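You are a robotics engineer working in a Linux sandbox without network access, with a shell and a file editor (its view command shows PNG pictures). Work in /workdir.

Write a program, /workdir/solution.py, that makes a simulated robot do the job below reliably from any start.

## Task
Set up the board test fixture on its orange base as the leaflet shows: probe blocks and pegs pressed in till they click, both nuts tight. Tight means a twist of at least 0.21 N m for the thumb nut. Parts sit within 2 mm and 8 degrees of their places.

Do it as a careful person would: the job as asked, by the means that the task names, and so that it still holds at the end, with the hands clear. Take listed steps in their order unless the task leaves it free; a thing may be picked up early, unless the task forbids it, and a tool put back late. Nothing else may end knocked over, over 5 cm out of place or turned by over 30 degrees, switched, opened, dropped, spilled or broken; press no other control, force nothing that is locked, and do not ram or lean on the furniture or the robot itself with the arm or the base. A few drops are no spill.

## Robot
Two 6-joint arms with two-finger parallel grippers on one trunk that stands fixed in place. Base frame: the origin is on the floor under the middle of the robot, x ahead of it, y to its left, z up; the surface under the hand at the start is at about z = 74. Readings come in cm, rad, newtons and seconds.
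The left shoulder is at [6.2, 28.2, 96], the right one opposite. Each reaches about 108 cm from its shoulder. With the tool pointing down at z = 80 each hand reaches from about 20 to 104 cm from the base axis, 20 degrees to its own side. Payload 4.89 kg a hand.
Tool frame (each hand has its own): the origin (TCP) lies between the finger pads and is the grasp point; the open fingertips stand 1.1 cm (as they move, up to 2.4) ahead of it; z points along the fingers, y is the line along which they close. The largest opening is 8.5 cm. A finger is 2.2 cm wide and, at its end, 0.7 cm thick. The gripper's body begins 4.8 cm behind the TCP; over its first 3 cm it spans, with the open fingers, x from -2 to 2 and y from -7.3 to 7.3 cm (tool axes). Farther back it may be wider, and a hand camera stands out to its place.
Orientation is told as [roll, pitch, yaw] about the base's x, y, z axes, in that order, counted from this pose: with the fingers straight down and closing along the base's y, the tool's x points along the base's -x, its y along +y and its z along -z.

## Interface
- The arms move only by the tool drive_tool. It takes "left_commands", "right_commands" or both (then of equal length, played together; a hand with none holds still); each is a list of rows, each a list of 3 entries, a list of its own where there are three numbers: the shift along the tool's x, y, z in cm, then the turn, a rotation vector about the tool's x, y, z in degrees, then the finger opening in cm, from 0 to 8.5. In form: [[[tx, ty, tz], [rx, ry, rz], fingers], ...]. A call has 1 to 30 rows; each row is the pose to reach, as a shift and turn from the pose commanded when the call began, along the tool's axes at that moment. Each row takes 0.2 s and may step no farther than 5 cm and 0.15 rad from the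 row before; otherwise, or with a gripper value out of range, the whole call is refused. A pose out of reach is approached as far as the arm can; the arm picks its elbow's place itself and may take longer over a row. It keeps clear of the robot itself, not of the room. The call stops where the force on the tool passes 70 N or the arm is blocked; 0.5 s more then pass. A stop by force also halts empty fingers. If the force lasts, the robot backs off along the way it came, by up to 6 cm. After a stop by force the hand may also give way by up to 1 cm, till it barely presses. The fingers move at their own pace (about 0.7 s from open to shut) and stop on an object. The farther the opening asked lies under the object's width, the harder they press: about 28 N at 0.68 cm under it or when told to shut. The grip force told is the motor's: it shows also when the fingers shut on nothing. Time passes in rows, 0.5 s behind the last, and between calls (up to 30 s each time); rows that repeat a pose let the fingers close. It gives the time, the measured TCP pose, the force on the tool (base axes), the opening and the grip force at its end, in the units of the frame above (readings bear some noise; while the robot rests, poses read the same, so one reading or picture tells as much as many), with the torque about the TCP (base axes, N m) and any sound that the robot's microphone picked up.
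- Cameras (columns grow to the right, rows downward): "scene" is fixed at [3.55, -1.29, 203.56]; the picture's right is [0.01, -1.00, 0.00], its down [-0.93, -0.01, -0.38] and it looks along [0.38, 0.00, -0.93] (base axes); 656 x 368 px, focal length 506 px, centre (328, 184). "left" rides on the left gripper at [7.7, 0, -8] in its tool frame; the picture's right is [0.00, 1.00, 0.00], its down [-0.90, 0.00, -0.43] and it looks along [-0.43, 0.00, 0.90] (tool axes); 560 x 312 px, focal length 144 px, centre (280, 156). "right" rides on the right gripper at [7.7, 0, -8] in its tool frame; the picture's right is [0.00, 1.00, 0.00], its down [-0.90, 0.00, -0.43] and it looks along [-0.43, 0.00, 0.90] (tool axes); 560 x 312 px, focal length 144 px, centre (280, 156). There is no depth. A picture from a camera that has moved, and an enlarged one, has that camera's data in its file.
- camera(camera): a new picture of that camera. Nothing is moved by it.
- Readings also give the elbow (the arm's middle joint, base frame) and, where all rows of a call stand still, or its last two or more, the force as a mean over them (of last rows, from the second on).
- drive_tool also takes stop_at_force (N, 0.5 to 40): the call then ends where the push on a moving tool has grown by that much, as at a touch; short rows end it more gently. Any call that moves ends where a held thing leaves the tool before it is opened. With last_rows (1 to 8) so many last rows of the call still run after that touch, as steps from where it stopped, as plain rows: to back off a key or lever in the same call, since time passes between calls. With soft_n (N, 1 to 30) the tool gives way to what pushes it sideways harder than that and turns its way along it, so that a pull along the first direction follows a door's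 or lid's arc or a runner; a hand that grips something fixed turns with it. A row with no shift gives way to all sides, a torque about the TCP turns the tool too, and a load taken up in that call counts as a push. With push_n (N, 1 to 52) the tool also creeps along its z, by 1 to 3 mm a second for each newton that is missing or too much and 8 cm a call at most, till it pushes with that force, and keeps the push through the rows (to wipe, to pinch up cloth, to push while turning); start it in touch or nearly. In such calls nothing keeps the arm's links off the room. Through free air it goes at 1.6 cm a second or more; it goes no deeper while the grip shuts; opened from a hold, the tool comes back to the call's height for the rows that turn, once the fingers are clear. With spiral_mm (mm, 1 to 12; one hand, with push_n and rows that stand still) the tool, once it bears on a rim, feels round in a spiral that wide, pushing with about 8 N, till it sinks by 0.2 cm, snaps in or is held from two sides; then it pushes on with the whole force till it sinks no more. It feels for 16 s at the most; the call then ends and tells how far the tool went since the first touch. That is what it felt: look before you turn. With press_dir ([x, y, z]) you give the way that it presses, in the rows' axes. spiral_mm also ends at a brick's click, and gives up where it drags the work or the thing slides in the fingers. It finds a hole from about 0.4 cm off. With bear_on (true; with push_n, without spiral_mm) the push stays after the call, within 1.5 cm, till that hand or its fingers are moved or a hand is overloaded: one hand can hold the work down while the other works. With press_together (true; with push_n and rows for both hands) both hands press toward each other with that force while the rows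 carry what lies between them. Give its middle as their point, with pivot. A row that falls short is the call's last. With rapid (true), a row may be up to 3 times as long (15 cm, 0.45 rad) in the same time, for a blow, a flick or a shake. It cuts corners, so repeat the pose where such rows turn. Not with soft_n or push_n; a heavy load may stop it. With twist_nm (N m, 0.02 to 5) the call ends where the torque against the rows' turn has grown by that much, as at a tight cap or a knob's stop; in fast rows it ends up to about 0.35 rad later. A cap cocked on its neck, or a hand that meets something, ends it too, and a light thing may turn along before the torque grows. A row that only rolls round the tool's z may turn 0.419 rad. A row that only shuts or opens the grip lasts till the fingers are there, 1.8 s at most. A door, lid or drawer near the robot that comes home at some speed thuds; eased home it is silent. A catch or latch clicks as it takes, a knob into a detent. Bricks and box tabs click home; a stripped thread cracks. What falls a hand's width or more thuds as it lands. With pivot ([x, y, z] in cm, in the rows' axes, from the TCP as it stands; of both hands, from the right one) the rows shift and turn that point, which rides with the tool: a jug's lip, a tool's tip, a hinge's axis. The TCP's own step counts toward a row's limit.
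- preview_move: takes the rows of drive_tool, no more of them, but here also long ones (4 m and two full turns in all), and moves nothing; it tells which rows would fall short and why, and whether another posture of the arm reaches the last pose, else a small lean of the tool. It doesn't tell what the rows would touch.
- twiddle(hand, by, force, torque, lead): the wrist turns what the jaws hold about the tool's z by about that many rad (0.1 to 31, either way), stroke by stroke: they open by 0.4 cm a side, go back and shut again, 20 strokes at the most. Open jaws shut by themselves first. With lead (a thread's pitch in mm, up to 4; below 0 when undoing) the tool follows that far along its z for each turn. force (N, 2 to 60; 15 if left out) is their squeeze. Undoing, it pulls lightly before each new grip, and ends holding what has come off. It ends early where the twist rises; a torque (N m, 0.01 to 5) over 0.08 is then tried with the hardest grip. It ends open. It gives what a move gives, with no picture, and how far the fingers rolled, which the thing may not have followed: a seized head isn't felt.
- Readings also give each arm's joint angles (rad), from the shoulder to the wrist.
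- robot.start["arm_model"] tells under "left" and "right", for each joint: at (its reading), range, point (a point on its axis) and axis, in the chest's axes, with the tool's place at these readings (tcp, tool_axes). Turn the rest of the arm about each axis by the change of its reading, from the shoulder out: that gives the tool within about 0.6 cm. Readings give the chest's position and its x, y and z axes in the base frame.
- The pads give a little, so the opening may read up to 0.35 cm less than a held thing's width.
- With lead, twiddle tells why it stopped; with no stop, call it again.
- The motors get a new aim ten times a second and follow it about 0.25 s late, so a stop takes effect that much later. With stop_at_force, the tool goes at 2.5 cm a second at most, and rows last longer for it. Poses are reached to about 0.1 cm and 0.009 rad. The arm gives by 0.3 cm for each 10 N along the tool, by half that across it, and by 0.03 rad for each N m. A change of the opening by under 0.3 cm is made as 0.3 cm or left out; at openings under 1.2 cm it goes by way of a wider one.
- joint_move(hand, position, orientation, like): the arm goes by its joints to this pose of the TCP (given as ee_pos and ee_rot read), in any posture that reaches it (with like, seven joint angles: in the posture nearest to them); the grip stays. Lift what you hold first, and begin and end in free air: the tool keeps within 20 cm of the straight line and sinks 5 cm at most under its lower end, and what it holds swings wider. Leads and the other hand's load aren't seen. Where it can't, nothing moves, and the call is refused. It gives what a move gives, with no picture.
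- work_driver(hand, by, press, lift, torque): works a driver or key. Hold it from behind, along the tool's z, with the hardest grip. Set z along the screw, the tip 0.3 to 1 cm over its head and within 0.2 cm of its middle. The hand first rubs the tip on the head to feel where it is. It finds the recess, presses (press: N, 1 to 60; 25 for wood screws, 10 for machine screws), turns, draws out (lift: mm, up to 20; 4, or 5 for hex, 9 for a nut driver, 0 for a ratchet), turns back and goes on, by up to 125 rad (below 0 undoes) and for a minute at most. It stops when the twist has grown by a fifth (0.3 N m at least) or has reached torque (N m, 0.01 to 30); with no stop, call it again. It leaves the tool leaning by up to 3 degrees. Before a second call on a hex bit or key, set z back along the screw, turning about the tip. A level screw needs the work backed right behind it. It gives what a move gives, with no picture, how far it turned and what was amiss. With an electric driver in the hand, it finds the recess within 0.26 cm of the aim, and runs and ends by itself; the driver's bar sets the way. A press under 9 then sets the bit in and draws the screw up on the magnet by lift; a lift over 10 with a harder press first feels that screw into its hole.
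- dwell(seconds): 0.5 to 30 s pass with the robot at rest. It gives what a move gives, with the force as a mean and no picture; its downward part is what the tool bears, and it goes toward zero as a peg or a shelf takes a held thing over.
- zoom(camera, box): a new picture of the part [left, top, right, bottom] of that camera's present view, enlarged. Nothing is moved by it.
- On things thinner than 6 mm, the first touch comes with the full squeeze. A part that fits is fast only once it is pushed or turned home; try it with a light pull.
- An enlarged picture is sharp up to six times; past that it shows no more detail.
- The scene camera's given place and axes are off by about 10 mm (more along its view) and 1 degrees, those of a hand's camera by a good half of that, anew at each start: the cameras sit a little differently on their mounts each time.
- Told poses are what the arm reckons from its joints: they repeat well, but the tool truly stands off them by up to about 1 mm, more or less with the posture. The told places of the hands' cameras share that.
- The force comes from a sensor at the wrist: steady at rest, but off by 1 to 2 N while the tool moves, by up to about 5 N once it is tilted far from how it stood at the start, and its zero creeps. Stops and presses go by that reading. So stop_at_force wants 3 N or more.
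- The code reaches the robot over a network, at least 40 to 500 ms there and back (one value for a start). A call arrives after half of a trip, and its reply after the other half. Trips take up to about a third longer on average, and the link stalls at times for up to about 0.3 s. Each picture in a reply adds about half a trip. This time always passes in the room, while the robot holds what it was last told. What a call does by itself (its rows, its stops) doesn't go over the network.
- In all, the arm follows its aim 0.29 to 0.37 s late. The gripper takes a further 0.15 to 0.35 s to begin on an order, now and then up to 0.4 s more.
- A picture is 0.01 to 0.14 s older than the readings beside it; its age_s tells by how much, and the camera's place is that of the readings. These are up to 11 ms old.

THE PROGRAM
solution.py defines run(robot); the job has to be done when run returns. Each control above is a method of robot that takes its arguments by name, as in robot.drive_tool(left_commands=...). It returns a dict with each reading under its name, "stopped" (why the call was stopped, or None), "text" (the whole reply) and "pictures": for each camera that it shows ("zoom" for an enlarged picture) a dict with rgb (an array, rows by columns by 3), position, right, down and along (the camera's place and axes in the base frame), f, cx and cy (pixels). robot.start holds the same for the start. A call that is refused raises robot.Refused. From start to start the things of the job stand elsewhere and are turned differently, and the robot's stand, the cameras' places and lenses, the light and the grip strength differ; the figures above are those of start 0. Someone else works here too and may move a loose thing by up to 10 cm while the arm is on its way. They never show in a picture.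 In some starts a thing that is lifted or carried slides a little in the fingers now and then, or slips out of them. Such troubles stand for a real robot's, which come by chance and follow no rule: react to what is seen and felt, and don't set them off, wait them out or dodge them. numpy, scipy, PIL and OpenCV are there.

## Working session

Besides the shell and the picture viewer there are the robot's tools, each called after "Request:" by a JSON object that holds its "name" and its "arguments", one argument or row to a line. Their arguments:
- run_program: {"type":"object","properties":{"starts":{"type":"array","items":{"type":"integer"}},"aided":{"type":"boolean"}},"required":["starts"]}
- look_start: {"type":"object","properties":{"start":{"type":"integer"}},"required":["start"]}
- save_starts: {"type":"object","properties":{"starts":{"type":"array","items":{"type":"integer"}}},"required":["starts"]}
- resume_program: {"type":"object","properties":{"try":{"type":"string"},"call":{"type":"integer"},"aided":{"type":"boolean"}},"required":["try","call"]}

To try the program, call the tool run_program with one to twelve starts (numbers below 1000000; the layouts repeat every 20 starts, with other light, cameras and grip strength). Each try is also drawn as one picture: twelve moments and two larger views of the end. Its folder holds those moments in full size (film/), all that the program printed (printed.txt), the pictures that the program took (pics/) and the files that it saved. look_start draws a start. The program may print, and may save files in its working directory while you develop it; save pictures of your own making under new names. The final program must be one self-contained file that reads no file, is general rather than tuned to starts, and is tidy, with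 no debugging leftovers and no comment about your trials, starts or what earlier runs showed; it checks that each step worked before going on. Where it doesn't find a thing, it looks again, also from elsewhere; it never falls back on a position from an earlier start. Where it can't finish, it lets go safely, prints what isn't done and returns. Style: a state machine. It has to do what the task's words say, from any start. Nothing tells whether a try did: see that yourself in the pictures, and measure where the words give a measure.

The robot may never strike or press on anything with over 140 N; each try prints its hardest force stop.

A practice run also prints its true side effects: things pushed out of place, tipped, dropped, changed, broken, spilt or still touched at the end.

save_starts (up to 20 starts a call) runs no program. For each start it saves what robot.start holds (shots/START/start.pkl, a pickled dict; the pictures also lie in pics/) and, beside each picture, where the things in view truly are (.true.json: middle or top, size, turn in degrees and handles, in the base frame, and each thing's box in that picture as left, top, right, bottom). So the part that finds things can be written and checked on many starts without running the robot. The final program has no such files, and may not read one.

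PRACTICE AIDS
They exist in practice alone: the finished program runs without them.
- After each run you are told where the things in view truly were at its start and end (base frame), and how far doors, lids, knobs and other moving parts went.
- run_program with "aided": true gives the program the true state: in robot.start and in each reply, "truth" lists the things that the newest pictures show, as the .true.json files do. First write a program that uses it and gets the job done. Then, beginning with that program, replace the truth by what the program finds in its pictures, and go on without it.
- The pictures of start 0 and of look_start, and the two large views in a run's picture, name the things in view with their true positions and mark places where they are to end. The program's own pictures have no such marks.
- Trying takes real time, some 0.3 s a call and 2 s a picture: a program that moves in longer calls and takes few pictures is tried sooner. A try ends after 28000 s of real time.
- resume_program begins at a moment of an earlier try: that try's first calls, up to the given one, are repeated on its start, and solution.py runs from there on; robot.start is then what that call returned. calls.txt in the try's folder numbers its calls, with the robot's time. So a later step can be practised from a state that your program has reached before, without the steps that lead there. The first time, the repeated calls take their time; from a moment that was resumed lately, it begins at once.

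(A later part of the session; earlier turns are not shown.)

Request:
{"name": "run_program", "arguments": {
  "starts": [21,25,27,28,30,32,33,36,38,39,29,22],
  "aided": true
}}

```text
start 21: the program ran to its end; ended at 1133 s after 455 calls; force stops 0; side effects: none; picture: runs/022_start21/film.png
truly, at the start (base frame, cm): fixture base middle [68.7, 3.0, 79.6], turned -90.0 degrees; support post middle [57.9, 25.7, 79.0], turned -88.0 degrees; support post middle [62.5, 25.9, 79.0], turned -88.0 degrees; support post middle [67.1, 26.0, 79.0], turned -88.0 degrees; support post middle [71.7, 26.2, 79.0], turned -88.0 degrees; main board middle [54.9, -31.4, 74.7], turned -177.0 degrees; pressure bridge middle [54.7, 2.0, 76.3], turned -91.0 degrees; spacer sleeve middle [79.9, -4.7, 76.6], turned 9.0 degrees; spacer sleeve middle [47.4, -8.4, 76.6], turned -162.0 degrees; blue probe block middle [58.1, 21.2, 78.7], turned -88.0 degrees; red probe block middle [62.7, 21.4, 78.7], turned -88.0 degrees; green probe block middle [67.3, 21.5, 78.7], turned -88.0 degrees; yellow probe block middle [71.9, 21.7, 78.7], turned -88.0 degrees; pressure peg middle [56.1, 15.4, 74.6], turned -172.0 degrees; pressure peg middle [65.8, 16.5, 74.6], turned -21.0 degrees; pressure peg middle [79.2, 11.3, 74.6], turned -115.0 degrees
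truly, at the end (base frame, cm): fixture base middle [68.7, 3.0, 79.6], turned -90.0 degrees; support post middle [70.8, -3.0, 78.2], turned -90.0 degrees; support post middle [70.8, 9.0, 78.2], turned -90.0 degrees; support post middle [66.6, 9.0, 78.2], turned -75.0 degrees; support post middle [66.6, -3.0, 78.2], turned -90.0 degrees; main board middle [68.8, 2.9, 80.3], turned -90.0 degrees; pressure bridge middle [68.7, 3.1, 82.9], turned -90.0 degrees; spacer sleeve middle [68.7, -6.2, 79.8], turned 6.0 degrees; spacer sleeve middle [68.7, 12.2, 79.8], turned -167.0 degrees; blue probe block middle [69.5, 1.9, 77.9], turned -90.0 degrees; red probe block middle [69.5, 6.3, 77.9], turned -90.0 degrees; green probe block middle [67.9, -0.3, 77.9], turned -89.0 degrees; yellow probe block middle [67.9, 4.1, 77.9], turned -90.0 degrees; pressure peg middle [56.1, 15.4, 74.6], turned -172.0 degrees; pressure peg middle [49.7, 26.0, 74.6], turned -77.0 degrees; pressure peg middle [70.3, 7.1, 83.7], turned -103.0 degrees
Not done: the peg at [-4.   1.6] on the base.
Not done: the peg at [ 4.  -1.6] on the base.
Not done: the peg at [4.  1.6] on the base.

start 25: the program ran to its end; ended at 1284 s after 569 calls; force stops 0; side effects: none; picture: runs/022_start25/film.png
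truly, at the start (base frame, cm): fixture base middle [65.3, 4.9, 79.6], turned 92.0 degrees; support post middle [54.3, 27.0, 79.0], turned -89.0 degrees; support post middle [58.9, 27.1, 79.0], turned -89.0 degrees; support post middle [63.5, 27.2, 79.0], turned -89.0 degrees; support post middle [68.1, 27.3, 79.0], turned -89.0 degrees; main board middle [68.9, -28.2, 75.8], turned 150.0 degrees; pressure bridge middle [51.8, 3.9, 76.3], turned -96.0 degrees; spacer sleeve middle [43.5, -5.1, 76.6], turned -145.0 degrees; spacer sleeve middle [43.5, -11.9, 76.6], turned -24.0 degrees; blue probe block middle [54.4, 22.5, 78.7], turned -89.0 degrees; red probe block middle [59.0, 22.6, 78.7], turned -89.0 degrees; green probe block middle [63.6, 22.7, 78.7], turned -89.0 degrees; yellow probe block middle [68.2, 22.8, 78.7], turned -89.0 degrees; pressure peg middle [53.1, 17.9, 74.6], turned -177.0 degrees; pressure peg middle [44.9, 21.5, 74.6], turned 118.0 degrees; pressure peg middle [52.0, 38.1, 74.6], turned -35.0 degrees
truly, at the end (base frame, cm): fixture base middle [65.3, 4.9, 79.6], turned 92.0 degrees; support post middle [62.9, 10.8, 78.2], turned -65.0 degrees; support post middle [67.1, 11.0, 78.2], turned -63.0 degrees; support post middle [67.6, -1.0, 78.2], turned -67.0 degrees; support post middle [63.4, -1.1, 78.2], turned -110.0 degrees; main board middle [65.3, 5.0, 80.3], turned 92.0 degrees; pressure bridge middle [65.2, 4.8, 82.9], turned -88.0 degrees; spacer sleeve middle [65.6, -4.3, 79.8], turned -140.0 degrees; spacer sleeve middle [64.8, 14.1, 79.8], turned -17.0 degrees; blue probe block middle [64.4, 6.0, 77.9], turned -88.0 degrees; red probe block middle [64.6, 1.6, 77.9], turned -87.0 degrees; green probe block middle [65.9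, 8.2, 77.9], turned -88.0 degrees; yellow probe block middle [66.1, 3.8, 77.9], turned -88.0 degrees; pressure peg middle [78.5, 3.8, 74.6], turned -145.0 degrees; pressure peg middle [67.0, 0.9, 82.3], turned 131.0 degrees; pressure peg middle [63.8, 0.8, 82.3], turned -111.0 degrees
Not done: the peg at [-4.   1.6] on the base.
Not done: the peg at [ 4.  -1.6] on the base.
Not done: the peg at [4.  1.6] on the base.

start 27: the program ran to its end; ended at 1273 s after 579 calls; force stops 0; side effects: none; picture: runs/022_start27/film.png
truly, at the start (base frame, cm): fixture base middle [53.7, 3.0, 79.6], turned -90.0 degrees; support post middle [43.8, 25.5, 79.0], turned -90.0 degrees; support post middle [48.4, 25.5, 79.0], turned -90.0 degrees; support post middle [53.0, 25.5, 79.0], turned -90.0 degrees; support post middle [57.6, 25.5, 79.0], turned -90.0 degrees; main board middle [60.6, -14.4, 76.2], turned -3.0 degrees; pressure bridge middle [36.2, 5.3, 76.3], turned -110.0 degrees; spacer sleeve middle [64.2, 2.5, 76.6], turned 9.0 degrees; spacer sleeve middle [44.1, -10.2, 76.6], turned -47.0 degrees; blue probe block middle [43.8, 21.0, 78.7], turned -90.0 degrees; red probe block middle [48.4, 21.0, 78.7], turned -90.0 degrees; green probe block middle [53.0, 21.0, 78.7], turned -90.0 degrees; yellow probe block middle [57.6, 21.0, 78.7], turned -90.0 degrees; pressure peg middle [54.3, 16.7, 74.6], turned 171.0 degrees; pressure peg middle [34.4, 35.4, 74.6], turned -3.0 degrees; pressure peg middle [45.8, 15.4, 74.6], turned 86.0 degrees
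truly, at the end (base frame, cm): fixture base middle [53.4, 2.9, 79.6], turned -91.0 degrees; support post middle [55.4, -3.1, 78.2], turned -91.0 degrees; support post middle [55.5, 8.9, 78.2], turned -105.0 degrees; support post middle [51.3, 8.9, 78.2], turned -90.0 degrees; support post middle [51.3, -3.1, 78.2], turned -90.0 degrees; main board middle [53.4, 2.9, 80.3], turned -90.0 degrees; pressure bridge middle [53.4, 2.8, 82.9], turned -90.0 degrees; spacer sleeve middle [53.5, 12.1, 79.8], turned 3.0 degrees; spacer sleeve middle [53.3, -6.3, 79.8], turned -49.0 degrees; blue probe block middle [54.2, 1.8, 77.9], turned -90.0 degrees; red probe block middle [54.2, 6.2, 77.9], turned -91.0 degrees; green probe block middle [52.6, -0.4, 77.9], turned -90.0 degrees; yellow probe block middle [52.6, 4.0, 77.9], turned -90.0 degrees; pressure peg middle [55.0, -1.2, 82.3], turned 102.0 degrees; pressure peg middle [55.0, 6.8, 82.3], turned -10.0 degrees; pressure peg middle [51.8, -1.1, 82.3], turned 76.0 degrees

start 28: the program ran to its end; ended at 1336 s after 497 calls; force stops 0; side effects: none; picture: runs/022_start28/film.png
truly, at the start (base frame, cm): fixture base middle [71.3, 2.6, 79.6], turned -180.0 degrees; support post middle [62.8, 23.7, 79.0], turned -90.0 degrees; support post middle [67.4, 23.7, 79.0], turned -90.0 degrees; support post middle [72.0, 23.6, 79.0], turned -90.0 degrees; support post middle [76.6, 23.6, 79.0], turned -90.0 degrees; main board middle [73.5, -22.5, 76.5], turned -53.0 degrees; pressure bridge middle [53.5, 2.8, 76.3], turned -87.0 degrees; spacer sleeve middle [52.8, -28.9, 77.4], turned 57.0 degrees; spacer sleeve middle [75.7, -7.0, 76.6], turned 62.0 degrees; blue probe block middle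 [62.8, 19.2, 78.7], turned -90.0 degrees; red probe block middle [67.4, 19.2, 78.7], turned -90.0 degrees; green probe block middle [72.0, 19.1, 78.7], turned -90.0 degrees; yellow probe block middle [76.6, 19.1, 78.7], turned -90.0 degrees; pressure peg middle [62.0, 12.0, 74.6], turned 165.0 degrees; pressure peg middle [74.7, 12.5, 74.6], turned 4.0 degrees; pressure peg middle [71.1, -5.9, 74.6], turned 49.0 degrees
truly, at the end (base frame, cm): fixture base middle [71.3, 2.6, 79.6], turned -180.0 degrees; support post middle [65.3, 0.5, 78.2], turned -89.0 degrees; support post middle [65.3, 4.7, 78.2], turned -89.0 degrees; support post middle [77.3, 4.8, 78.2], turned -89.0 degrees; support post middle [77.3, 0.6, 78.2], turned -105.0 degrees; main board middle [71.2, 2.7, 80.3], turned -180.0 degrees; pressure bridge middle [71.3, 2.6, 82.9], turned -180.0 degrees; spacer sleeve middle [62.1, 2.6, 79.8], turned 55.0 degrees; spacer sleeve middle [80.5, 2.7, 79.8], turned 67.0 degrees; blue probe block middle [70.2, 1.8, 77.9], turned -180.0 degrees; red probe block middle [74.6, 1.9, 77.9], turned -180.0 degrees; green probe block middle [68.0, 3.4, 77.9], turned -179.0 degrees; yellow probe block middle [72.4, 3.4, 77.9], turned -180.0 degrees; pressure peg middle [67.3, 1.0, 82.3], turned 78.0 degrees; pressure peg middle [67.3, 4.2, 82.3], turned 103.0 degrees; pressure peg middle [75.3, 4.2, 82.3], turned 105.0 degrees

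start 30: the program ran to its end; ended at 1166 s after 481 calls; force stops 0; side effects: none; picture: runs/022_start30/film.png
truly, at the start (base frame, cm): fixture base middle [54.5, 5.3, 79.6], turned 81.0 degrees; support post middle [38.9, 29.7, 79.0], turned -102.0 degrees; support post middle [43.4, 28.8, 79.0], turned -102.0 degrees; support post middle [47.9, 27.8, 79.0], turned -102.0 degrees; support post middle [52.4, 26.9, 79.0], turned -102.0 degrees; main board middle [61.8, -22.2, 76.3], turned -71.0 degrees; pressure bridge middle [39.2, 3.0, 76.3], turned -92.0 degrees; spacer sleeve middle [65.8, 4.1, 76.6], turned 38.0 degrees; spacer sleeve middle [42.6, -11.2, 76.6], turned -164.0 degrees; blue probe block middle [38.0, 25.3, 78.7], turned -102.0 degrees; red probe block middle [42.5, 24.4, 78.7], turned -102.0 degrees; green probe block middle [47.0, 23.4, 78.7], turned -102.0 degrees; yellow probe block middle [51.5, 22.5, 78.7], turned -102.0 degrees; pressure peg middle [44.6, 3.9, 74.6], turned 54.0 degrees; pressure peg middle [31.9, -3.3, 74.6], turned -132.0 degrees; pressure peg middle [32.6, 10.8, 74.6], turned 97.0 degrees
truly, at the end (base frame, cm): fixture base middle [54.5, 5.3, 79.6], turned 81.0 degrees; support post middle [53.3, 11.5, 78.2], turned -98.0 degrees; support post middle [57.4, 10.9, 78.2], turned -99.0 degrees; support post middle [51.5, -0.3, 78.2], turned -113.0 degrees; support post middle [55.6, -1.0, 78.2], turned 81.0 degrees; main board middle [54.4, 5.2, 80.3], turned 81.0 degrees; pressure bridge middle [54.4, 5.3, 82.9], turned -99.0 degrees; spacer sleeve middle [53.1, -3.8, 79.8], turned 33.0 degrees; spacer sleeve middle [55.8, 14.4, 79.8], turned -158.0 degrees; blue probe block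 middle [53.8, 6.5, 77.9], turned -99.0 degrees; red probe block middle [53.2, 2.1, 77.9], turned -99.0 degrees; green probe block middle [55.8, 8.4, 77.9], turned -99.0 degrees; yellow probe block middle [55.1, 4.1, 77.9], turned -99.0 degrees; pressure peg middle [53.5, 9.5, 82.3], turned 91.0 degrees; pressure peg middle [52.2, 1.6, 82.3], turned -155.0 degrees; pressure peg middle [55.4, 1.1, 82.3], turned 93.0 degrees

start 32: the program ran to its end; ended at 1098 s after 508 calls; force stops 0; side effects: none; picture: runs/022_start32/film.png
truly, at the start (base frame, cm): fixture base middle [50.8, 2.7, 79.6], turned -87.0 degrees; support post middle [42.3, 23.0, 79.0], turned -92.0 degrees; support post middle [46.9, 22.8, 79.0], turned -92.0 degrees; support post middle [51.5, 22.7, 79.0], turned -92.0 degrees; support post middle [56.1, 22.5, 79.0], turned -92.0 degrees; main board middle [60.0, -20.6, 76.0], turned -175.0 degrees; pressure bridge middle [39.2, 3.0, 76.3], turned -92.0 degrees; spacer sleeve middle [34.5, -16.0, 76.6], turned -3.0 degrees; spacer sleeve middle [32.2, -24.5, 76.6], turned -164.0 degrees; blue probe block middle [42.1, 18.5, 78.7], turned -92.0 degrees; red probe block middle [46.7, 18.3, 78.7], turned -92.0 degrees; green probe block middle [51.3, 18.2, 78.7], turned -92.0 degrees; yellow probe block middle [55.9, 18.0, 78.7], turned -92.0 degrees; pressure peg middle [43.9, 35.1, 74.6], turned 163.0 degrees; pressure peg middle [31.5, 1.9, 74.6], turned -148.0 degrees; pressure peg middle [75.3, 23.7, 74.6], turned 138.0 degrees
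truly, at the end (base frame, cm): fixture base middle [50.7, 2.7, 79.6], turned -88.0 degrees; support post middle [53.1, -3.2, 78.2], turned -88.0 degrees; support post middle [52.6, 8.7, 78.2], turned -99.0 degrees; support post middle [48.4, 8.6, 78.2], turned -87.0 degrees; support post middle [48.9, -3.4, 78.2], turned -87.0 degrees; main board middle [50.7, 2.6, 80.3], turned -88.0 degrees; pressure bridge middle [50.7, 2.7, 82.9], turned -88.0 degrees; spacer sleeve middle [50.4, 11.9, 79.8], turned -15.0 degrees; spacer sleeve middle [51.1, -6.5, 79.8], turned -170.0 degrees; blue probe block middle [51.6, 1.6, 77.9], turned -87.0 degrees; red probe block middle [51.4, 6.0, 77.9], turned -88.0 degrees; green probe block middle [50.1, -0.6, 77.9], turned -88.0 degrees; yellow probe block middle [49.9, 3.8, 77.9], turned -87.0 degrees; pressure peg middle [49.3, -1.3, 82.3], turned 120.0 degrees; pressure peg middle [48.9, 6.7, 82.3], turned -158.0 degrees; pressure peg middle [52.5, -1.2, 82.3], turned 81.0 degrees

start 33: the program ran to its end; ended at 1361 s after 536 calls; force stops 0; side effects: none; picture: runs/022_start33/film.png
truly, at the start (base frame, cm): fixture base middle [71.5, 3.1, 79.6], turned 11.0 degrees; support post middle [62.5, 20.4, 79.0], turned -91.0 degrees; support post middle [67.1, 20.3, 79.0], turned -91.0 degrees; support post middle [71.7, 20.2, 79.0], turned -91.0 degrees; support post middle [76.3, 20.1, 79.0], turned -91.0 degrees; main board middle [82.0, -30.4, 76.0], turned 63.0 degrees; pressure bridge middle [51.4, -5.8, 76.3], turned -99.0 degrees; spacer sleeve middle [76.6, -10.1, 76.6], turned -71.0 degrees; spacer sleeve middle [53.9, -33.5, 74.9], turned 177.0 degrees; blue probe block middle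 [62.4, 15.9, 78.7], turned -91.0 degrees; red probe block middle [67.0, 15.8, 78.7], turned -91.0 degrees; green probe block middle [71.6, 15.7, 78.7], turned -91.0 degrees; yellow probe block middle [76.2, 15.6, 78.7], turned -91.0 degrees; pressure peg middle [54.0, 9.7, 74.6], turned 125.0 degrees; pressure peg middle [70.8, 34.7, 74.6], turned 125.0 degrees; pressure peg middle [52.9, 16.4, 74.6], turned 126.0 degrees
truly, at the end (base frame, cm): fixture base middle [71.5, 3.1, 79.6], turned 11.0 degrees; support post middle [77.8, 2.1, 78.2], turned -94.0 degrees; support post middle [65.3, 4.0, 78.2], turned -94.0 degrees; support post middle [77.0, 6.2, 78.2], turned -94.0 degrees; support post middle [66.0, -0.2, 78.2], turned -79.0 degrees; main board middle [71.6, 3.0, 80.3], turned 11.0 degrees; pressure bridge middle [71.6, 3.1, 82.9], turned -169.0 degrees; spacer sleeve middle [62.5, 1.3, 79.8], turned -65.0 degrees; spacer sleeve middle [80.5, 4.8, 79.8], turned 131.0 degrees; blue probe block middle [72.4, 4.0, 77.9], turned -169.0 degrees; red probe block middle [68.1, 3.2, 77.9], turned -170.0 degrees; green probe block middle [74.9, 2.9, 77.9], turned -169.0 degrees; yellow probe block middle [70.6, 2.0, 77.9], turned -169.0 degrees; pressure peg middle [75.2, 5.4, 82.3], turned 119.0 degrees; pressure peg middle [67.9, 0.8, 82.3], turned 136.0 degrees; pressure peg middle [75.8, 2.3, 82.3], turned 143.0 degrees

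start 36: the program ran to its end; ended at 1163 s after 472 calls; force stops 0; side effects: none; picture: runs/022_start36/film.png
truly, at the start (base frame, cm): fixture base middle [58.7, -12.0, 79.6], turned -90.0 degrees; support post middle [42.3, 11.5, 79.0], turned -83.0 degrees; support post middle [46.8, 12.0, 79.0], turned -83.0 degrees; support post middle [51.4, 12.6, 79.0], turned -83.0 degrees; support post middle [56.0, 13.1, 79.0], turned -83.0 degrees; main board middle [67.0, -44.5, 76.1], turned -117.0 degrees; pressure bridge middle [46.1, -13.3, 76.3], turned -101.0 degrees; spacer sleeve middle [70.7, -21.2, 76.6], turned -63.0 degrees; spacer sleeve middle [38.0, -22.7, 76.6], turned -15.0 degrees; blue probe block middle [42.8, 7.0, 78.7], turned -83.0 degrees; red probe block middle [47.4, 7.5, 78.7], turned -83.0 degrees; green probe block middle [52.0, 8.1, 78.7], turned -83.0 degrees; yellow probe block middle [56.5, 8.6, 78.7], turned -83.0 degrees; pressure peg middle [69.8, -2.7, 74.6], turned -16.0 degrees; pressure peg middle [39.0, 20.6, 74.6], turned 47.0 degrees; pressure peg middle [60.1, 27.3, 74.6], turned 54.0 degrees
truly, at the end (base frame, cm): fixture base middle [58.6, -12.0, 79.6], turned -90.0 degrees; support post middle [60.7, -18.0, 78.2], turned -90.0 degrees; support post middle [56.5, -18.0, 78.2], turned -90.0 degrees; support post middle [60.7, -6.0, 78.2], turned -90.0 degrees; support post middle [56.5, -6.0, 78.2], turned -75.0 degrees; main board middle [58.6, -11.9, 80.3], turned -90.0 degrees; pressure bridge middle [58.6, -12.0, 82.9], turned -90.0 degrees; spacer sleeve middle [58.6, -2.8, 79.8], turned -69.0 degrees; spacer sleeve middle [58.6, -21.1, 79.8], turned -7.0 degrees; blue probe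 block middle [59.4, -13.1, 77.9], turned -90.0 degrees; red probe block middle [59.4, -8.7, 77.9], turned -90.0 degrees; green probe block middle [57.8, -15.3, 77.9], turned -90.0 degrees; yellow probe block middle [57.8, -10.9, 77.9], turned -90.0 degrees; pressure peg middle [57.0, -16.0, 82.3], turned -21.0 degrees; pressure peg middle [60.2, -16.0, 82.3], turned 79.0 degrees; pressure peg middle [57.0, -8.0, 82.3], turned 56.0 degrees

start 38: the program ran to its end; ended at 1262 s after 502 calls; force stops 0; side effects: none; picture: runs/022_start38/film.png
truly, at the start (base frame, cm): fixture base middle [68.7, -2.0, 79.6], turned -90.0 degrees; support post middle [55.4, 19.1, 79.0], turned -86.0 degrees; support post middle [59.9, 19.4, 79.0], turned -86.0 degrees; support post middle [64.5, 19.7, 79.0], turned -86.0 degrees; support post middle [69.1, 20.0, 79.0], turned -86.0 degrees; main board middle [77.1, -36.8, 74.7], turned 10.0 degrees; pressure bridge middle [55.1, -1.0, 76.3], turned -97.0 degrees; spacer sleeve middle [45.9, -4.1, 76.6], turned 89.0 degrees; spacer sleeve middle [51.7, -34.3, 76.6], turned 104.0 degrees; blue probe block middle [55.6, 14.6, 78.7], turned -86.0 degrees; red probe block middle [60.2, 14.9, 78.7], turned -86.0 degrees; green probe block middle [64.8, 15.2, 78.7], turned -86.0 degrees; yellow probe block middle [69.4, 15.5, 78.7], turned -86.0 degrees; pressure peg middle [67.5, 32.5, 74.6], turned 59.0 degrees; pressure peg middle [76.1, 34.2, 74.6], turned -86.0 degrees; pressure peg middle [79.9, 4.3, 74.6], turned -31.0 degrees
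truly, at the end (base frame, cm): fixture base middle [68.6, -2.0, 79.6], turned -90.0 degrees; support post middle [70.6, -8.0, 78.2], turned -90.0 degrees; support post middle [66.4, -8.0, 78.2], turned -90.0 degrees; support post middle [66.5, 4.0, 78.2], turned -75.0 degrees; support post middle [70.7, 4.0, 78.2], turned -89.0 degrees; main board middle [68.5, -2.1, 80.3], turned -90.0 degrees; pressure bridge middle [68.6, -2.1, 82.9], turned -90.0 degrees; spacer sleeve middle [68.5, 7.1, 79.8], turned 85.0 degrees; spacer sleeve middle [68.5, -11.2, 79.8], turned 110.0 degrees; blue probe block middle [69.4, -3.1, 77.9], turned -90.0 degrees; red probe block middle [69.4, 1.3, 77.9], turned -91.0 degrees; green probe block middle [67.8, -5.3, 77.9], turned -90.0 degrees; yellow probe block middle [67.8, -0.9, 77.9], turned -90.0 degrees; pressure peg middle [67.0, 1.9, 82.3], turned 126.0 degrees; pressure peg middle [70.2, -6.1, 82.3], turned 169.0 degrees; pressure peg middle [67.0, -6.1, 82.3], turned -96.0 degrees

start 39: the program ran to its end; ended at 396 s after 225 calls; force stops 0; side effects: none; picture: runs/022_start39/film.png
truly, at the start (base frame, cm): fixture base middle [65.9, -5.8, 79.6], turned 0.0 degrees; support post middle [53.8, 20.5, 79.0], turned -90.0 degrees; support post middle [58.4, 20.5, 79.0], turned -90.0 degrees; support post middle [63.0, 20.5, 79.0], turned -90.0 degrees; support post middle [67.6, 20.5, 79.0], turned -90.0 degrees; main board middle [66.3, -27.6, 76.5], turned -89.0 degrees; pressure bridge middle [47.4, -0.7, 76.3], turned -106.0 degrees; spacer sleeve middle [62.1, -31.7, 76.1], turned 92.0 degrees; spacer sleeve middle [48.1, -16.8, 76.6], turned 119.0 degrees; blue probe block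 middle [53.8, 16.0, 78.7], turned -90.0 degrees; red probe block middle [58.4, 16.0, 78.7], turned -90.0 degrees; green probe block middle [63.0, 16.0, 78.7], turned -90.0 degrees; yellow probe block middle [67.6, 16.0, 78.7], turned -90.0 degrees; pressure peg middle [58.5, 7.9, 74.6], turned 19.0 degrees; pressure peg middle [72.8, 15.2, 74.6], turned 76.0 degrees; pressure peg middle [45.7, 17.8, 74.6], turned 133.0 degrees
truly, at the end (base frame, cm): fixture base middle [65.9, -5.8, 79.6], turned 0.0 degrees; support post middle [53.8, 20.5, 79.0], turned -90.0 degrees; support post middle [58.4, 20.5, 79.0], turned -90.0 degrees; support post middle [63.0, 20.5, 79.0], turned -90.0 degrees; support post middle [67.6, 20.5, 79.0], turned -90.0 degrees; main board middle [66.3, -27.6, 76.5], turned -89.0 degrees; pressure bridge middle [47.4, -0.7, 76.3], turned -106.0 degrees; spacer sleeve middle [62.1, -31.7, 76.1], turned 92.0 degrees; spacer sleeve middle [48.1, -16.8, 76.6], turned 119.0 degrees; blue probe block middle [53.8, 16.0, 78.7], turned -90.0 degrees; red probe block middle [64.6, 4.7, 75.7], turned -29.0 degrees; green probe block middle [63.0, 16.0, 78.7], turned -90.0 degrees; yellow probe block middle [67.6, 16.0, 78.7], turned -90.0 degrees; pressure peg middle [58.5, 7.9, 74.6], turned 19.0 degrees; pressure peg middle [72.8, 15.2, 74.6], turned 76.0 degrees; pressure peg middle [45.7, 17.8, 74.6], turned 133.0 degrees
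Not done: the red block at [-3.3  0.8] on the base.
Not done: the yellow block at [-1.1 -0.8] on the base.
Not done: the blue block at [1.1 0.8] on the base.
Not done: the green block at [ 3.3 -0.8] on the base.
Not done: the post at [-6.  -2.1] on the base.
Not done: the post at [-6.   2.1] on the base.
Not done: the post at [ 6.  -2.1] on the base.
Not done: the post at [6.  2.1] on the base.
Not done: the board at [0. 0.] on the base.
Not done: the sleeve at [-9.2  0. ] on the base.
Not done: the sleeve at [9.2 0. ] on the base.
Not done: the bridge at [0. 0.] on the base.
Not done: the nut at [-9.2  0. ] on the base.
Not done: the nut at [9.2 0. ] on the base.
Not done: the peg at [-4.  -1.6] on the base.
Not done: the peg at [-4.   1.6] on the base.
Not done: the peg at [ 4.  -1.6] on the base.
Not done: the peg at [4.  1.6] on the base.

start 29: the program ran to its end; ended at 1288 s after 481 calls; force stops 0; side effects: none; picture: runs/022_start29/film.png
truly, at the start (base frame, cm): fixture base middle [53.7, 3.0, 79.6], turned -90.0 degrees; support post middle [39.1, 23.2, 79.0], turned -89.0 degrees; support post middle [43.7, 23.3, 79.0], turned -89.0 degrees; support post middle [48.3, 23.4, 79.0], turned -89.0 degrees; support post middle [52.9, 23.4, 79.0], turned -89.0 degrees; main board middle [60.8, -18.8, 76.5], turned 46.0 degrees; pressure bridge middle [38.1, 3.5, 76.3], turned -90.0 degrees; spacer sleeve middle [44.6, -8.8, 76.6], turned -137.0 degrees; spacer sleeve middle [49.2, -29.1, 76.6], turned 110.0 degrees; blue probe block middle [39.1, 18.7, 78.7], turned -89.0 degrees; red probe block middle [43.7, 18.8, 78.7], turned -89.0 degrees; green probe block middle [48.3, 18.9, 78.7], turned -89.0 degrees; yellow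 probe block middle [52.9, 18.9, 78.7], turned -89.0 degrees; pressure peg middle [66.4, 7.1, 74.6], turned -154.0 degrees; pressure peg middle [53.4, 40.0, 74.6], turned -8.0 degrees; pressure peg middle [66.0, 27.5, 74.6], turned 125.0 degrees
truly, at the end (base frame, cm): fixture base middle [53.6, 3.0, 79.6], turned -90.0 degrees; support post middle [55.7, -3.0, 78.2], turned -90.0 degrees; support post middle [51.5, -3.0, 78.2], turned -90.0 degrees; support post middle [55.7, 9.0, 78.2], turned -90.0 degrees; support post middle [51.5, 9.0, 78.2], turned -75.0 degrees; main board middle [53.6, 3.0, 80.3], turned -90.0 degrees; pressure bridge middle [53.7, 2.9, 82.9], turned -90.0 degrees; spacer sleeve middle [53.6, 12.2, 79.8], turned -129.0 degrees; spacer sleeve middle [53.6, -6.2, 79.8], turned 109.0 degrees; blue probe block middle [54.4, 1.9, 77.9], turned -89.0 degrees; red probe block middle [54.5, 6.3, 77.9], turned -90.0 degrees; green probe block middle [52.8, -0.3, 77.9], turned -90.0 degrees; yellow probe block middle [52.8, 4.1, 77.9], turned -90.0 degrees; pressure peg middle [52.1, -1.1, 82.3], turned -140.0 degrees; pressure peg middle [55.3, 6.9, 82.3], turned -25.0 degrees; pressure peg middle [52.1, 6.9, 82.3], turned 169.0 degrees

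start 22: the program ran to its end; ended at 1325 s after 469 calls; force stops 0; side effects: none; picture: runs/022_start22/film.png
truly, at the start (base frame, cm): fixture base middle [60.5, -4.0, 79.6], turned 174.0 degrees; support post middle [47.1, 14.0, 79.0], turned -96.0 degrees; support post middle [51.6, 13.5, 79.0], turned -96.0 degrees; support post middle [56.2, 13.0, 79.0], turned -96.0 degrees; support post middle [60.8, 12.5, 79.0], turned -96.0 degrees; main board middle [70.7, -27.0, 76.0], turned 84.0 degrees; pressure bridge middle [44.2, -7.0, 76.3], turned -92.0 degrees; spacer sleeve middle [49.3, -24.3, 77.4], turned 44.0 degrees; spacer sleeve middle [42.2, -40.4, 76.6], turned 37.0 degrees; blue probe block middle [46.6, 9.5, 78.7], turned -96.0 degrees; red probe block middle [51.2, 9.0, 78.7], turned -96.0 degrees; green probe block middle [55.7, 8.6, 78.7], turned -96.0 degrees; yellow probe block middle [60.3, 8.1, 78.7], turned -96.0 degrees; pressure peg middle [72.2, 7.2, 74.6], turned -43.0 degrees; pressure peg middle [36.2, 4.5, 74.6], turned -60.0 degrees; pressure peg middle [68.3, 27.2, 74.6], turned 35.0 degrees
truly, at the end (base frame, cm): fixture base middle [60.5, -4.0, 79.6], turned 175.0 degrees; support post middle [54.3, -5.5, 78.2], turned -95.0 degrees; support post middle [54.7, -1.4, 78.2], turned -95.0 degrees; support post middle [66.3, -6.6, 78.2], turned -110.0 degrees; support post middle [66.7, -2.5, 78.2], turned -95.0 degrees; main board middle [60.5, -4.0, 80.4], turned 175.0 degrees; pressure bridge middle [60.4, -4.1, 82.9], turned -5.0 degrees; spacer sleeve middle [69.6, -4.8, 79.8], turned 47.0 degrees; spacer sleeve middle [51.3, -3.1, 79.8], turned 34.0 degrees; blue probe block middle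 [59.3, -4.8, 77.9], turned 175.0 degrees; red probe block middle [63.7, -5.1, 78.0], turned 175.0 degrees; green probe block middle [57.3, -2.9, 77.9], turned 174.0 degrees; yellow probe block middle [61.6, -3.4, 77.9], turned 175.0 degrees; pressure peg middle [64.5, -2.8, 82.3], turned -47.0 degrees; pressure peg middle [56.6, -2.1, 82.3], turned -17.0 degrees; pressure peg middle [64.2, -6.0, 82.3], turned 75.0 degrees
```

```bash
cd /workdir && ls && wc -l src/*.py
```

```text
ana.py
build.py
cal004.pkl
data
data.py
dbg.py
dev.py
e1.py
e2.py
edit.py
explib.py
held.py
lib.py
meas.py
mont.py
p41.sh
pics
runs
sh.py
shots
show.py
solution.py
src
start0
summ.sh
t1.py
t10.py
t11.py
t12.py
t13.py
t14.py
t15.py
t16.py
t17.py
t18.py
t19.py
t2.py
t20.py
t21.py
t22.py
t23.py
t24.py
t25.py
t26.py
t27.py
t3.py
t30.py
t31.py
t4.py
t40.py
t41.py
t42.py
t43.py
t44.py
t45.py
t46.py
t5.py
t6.py
t7.py
t8.py
t9.py
v
x1.py
x10.py
x2.py
x3.py
x4.py
x5.py
x6.py
x7.py
x8.py
x9.py
  178 src/00_head.py
  199 src/10_parts.py
  212 src/20_vision.py
  225 src/30_find.py
  232 src/35_bench.py
  225 src/40_arm.py
  176 src/45_plan.py
  490 src/50_job.py
 1937 total
```

```bash
cd /workdir && cat summ.sh && bash summ.sh 022 14
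```

```text
for d in runs/$1_*; do echo "##### $d"; grep -E '^(!!|END|Traceback|== (survey|recover|finish))|Error' $d/log.txt | cut -c1-170 | head -${2:-14}; done
##### runs/022_start21
== survey [red block 0] t=41 cpu=3 call=28
!! press: there is no clear way
== recover [peg 15] t=1090 cpu=41 call=423
!! check: there is no place to look from
== recover [peg 15] t=1095 cpu=42 call=427
!! check: there is no place to look from
== recover [peg 15] t=1099 cpu=43 call=431
!! check: there is no place to look from
== recover [peg 15] t=1104 cpu=44 call=435
!! check: there is no place to look from
== recover [peg 15] t=1109 cpu=45 call=439
!! check: there is no place to look from
== recover [peg 15] t=1114 cpu=46 call=443
!! check: there is no place to look from
##### runs/022_start22
== survey [red block 0] t=53 cpu=3 call=28
== finish [ 18] t=1319 cpu=46 call=467
END left 0 clock 1325.0
##### runs/022_start25
== survey [red block 0] t=38 cpu=2 call=28
!! press: there is no clear way
== recover [peg 15] t=1024 cpu=42 call=399
== survey [peg 15] t=1028 cpu=42 call=402
!! seat: the peg is no longer in the fingers
== recover [peg 15] t=1093 cpu=50 call=447
!! check: there is no place to look from
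== recover [peg 15] t=1097 cpu=51 call=451
== survey [peg 15] t=1102 cpu=51 call=454
!! survey: row 1 steps farther than a row can; nothing moved
== recover [peg 15] t=1105 cpu=51 call=457
== survey [peg 15] t=1109 cpu=51 call=460
!! seat: the peg is no longer in the fingers
== recover [peg 15] t=1186 cpu=61 call=504
##### runs/022_start27
== survey [red block 0] t=38 cpu=3 call=28
!! No board is within reach; looking again.
== survey [board 8] t=316 cpu=26 call=209
!! No peg is within reach; looking again.
== survey [peg 16] t=1079 cpu=59 call=449
!! No peg is in sight; looking again.
== survey [peg 17] t=1173 cpu=70 call=516
== finish [ 18] t=1268 cpu=81 call=577
END left 0 clock 1272.6
##### runs/022_start28
== survey [red block 0] t=49 cpu=3 call=29
== finish [ 18] t=1330 cpu=48 call=495
END left 0 clock 1335.6
##### runs/022_start29
== survey [red block 0] t=48 cpu=3 call=28
== finish [ 18] t=1282 cpu=48 call=479
END left 0 clock 1287.8
##### runs/022_start30
== survey [red block 0] t=45 cpu=3 call=28
== finish [ 18] t=1161 cpu=46 call=479
END left 0 clock 1165.7
##### runs/022_start32
== survey [red block 0] t=38 cpu=2 call=28
!! No bridge is within reach; looking again.
== survey [bridge 11] t=388 cpu=33 call=261
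== finish [ 18] t=1093 cpu=57 call=506
END left 0 clock 1097.5
##### runs/022_start33
== survey [red block 0] t=47 cpu=3 call=28
!! locate: there is no clear way
== recover [peg 14] t=1002 cpu=38 call=341
== survey [peg 14] t=1009 cpu=38 call=344
!! locate: there is no clear way
== recover [peg 16] t=1186 cpu=54 call=441
== survey [peg 16] t=1192 cpu=54 call=444
== finish [ 18] t=1356 cpu=68 call=534
END left 0 clock 1361.3
##### runs/022_start36
== survey [red block 0] t=38 cpu=2 call=28
== finish [ 18] t=1158 cpu=48 call=470
END left 0 clock 1163.0
##### runs/022_start38
== survey [red block 0] t=44 cpu=2 call=28
== finish [ 18] t=1256 cpu=51 call=500
END left 0 clock 1262.1
##### runs/022_start39
== survey [red block 0] t=48 cpu=3 call=28
!! carry: the left arm was stopped: stopped in row 15 (left hand): the held thing left the tool; the commanded pose is now the measured one
== recover [red block 0] t=111 cpu=21 call=58
== survey [red block 0] t=116 cpu=21 call=61
!! No red block is in sight; looking again.
== survey [red block 0] t=141 cpu=39 call=86
!! No red block is in sight; looking again.
== survey [red block 0] t=182 cpu=57 call=110
!! No red block is in sight; looking again.
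== survey [red block 0] t=222 cpu=74 call=130
!! No red block is in sight; looking again.
== survey [red block 0] t=263 cpu=92 call=154
!! No red block is in sight; looking again.
== survey [red block 0] t=304 cpu=104 call=178
```

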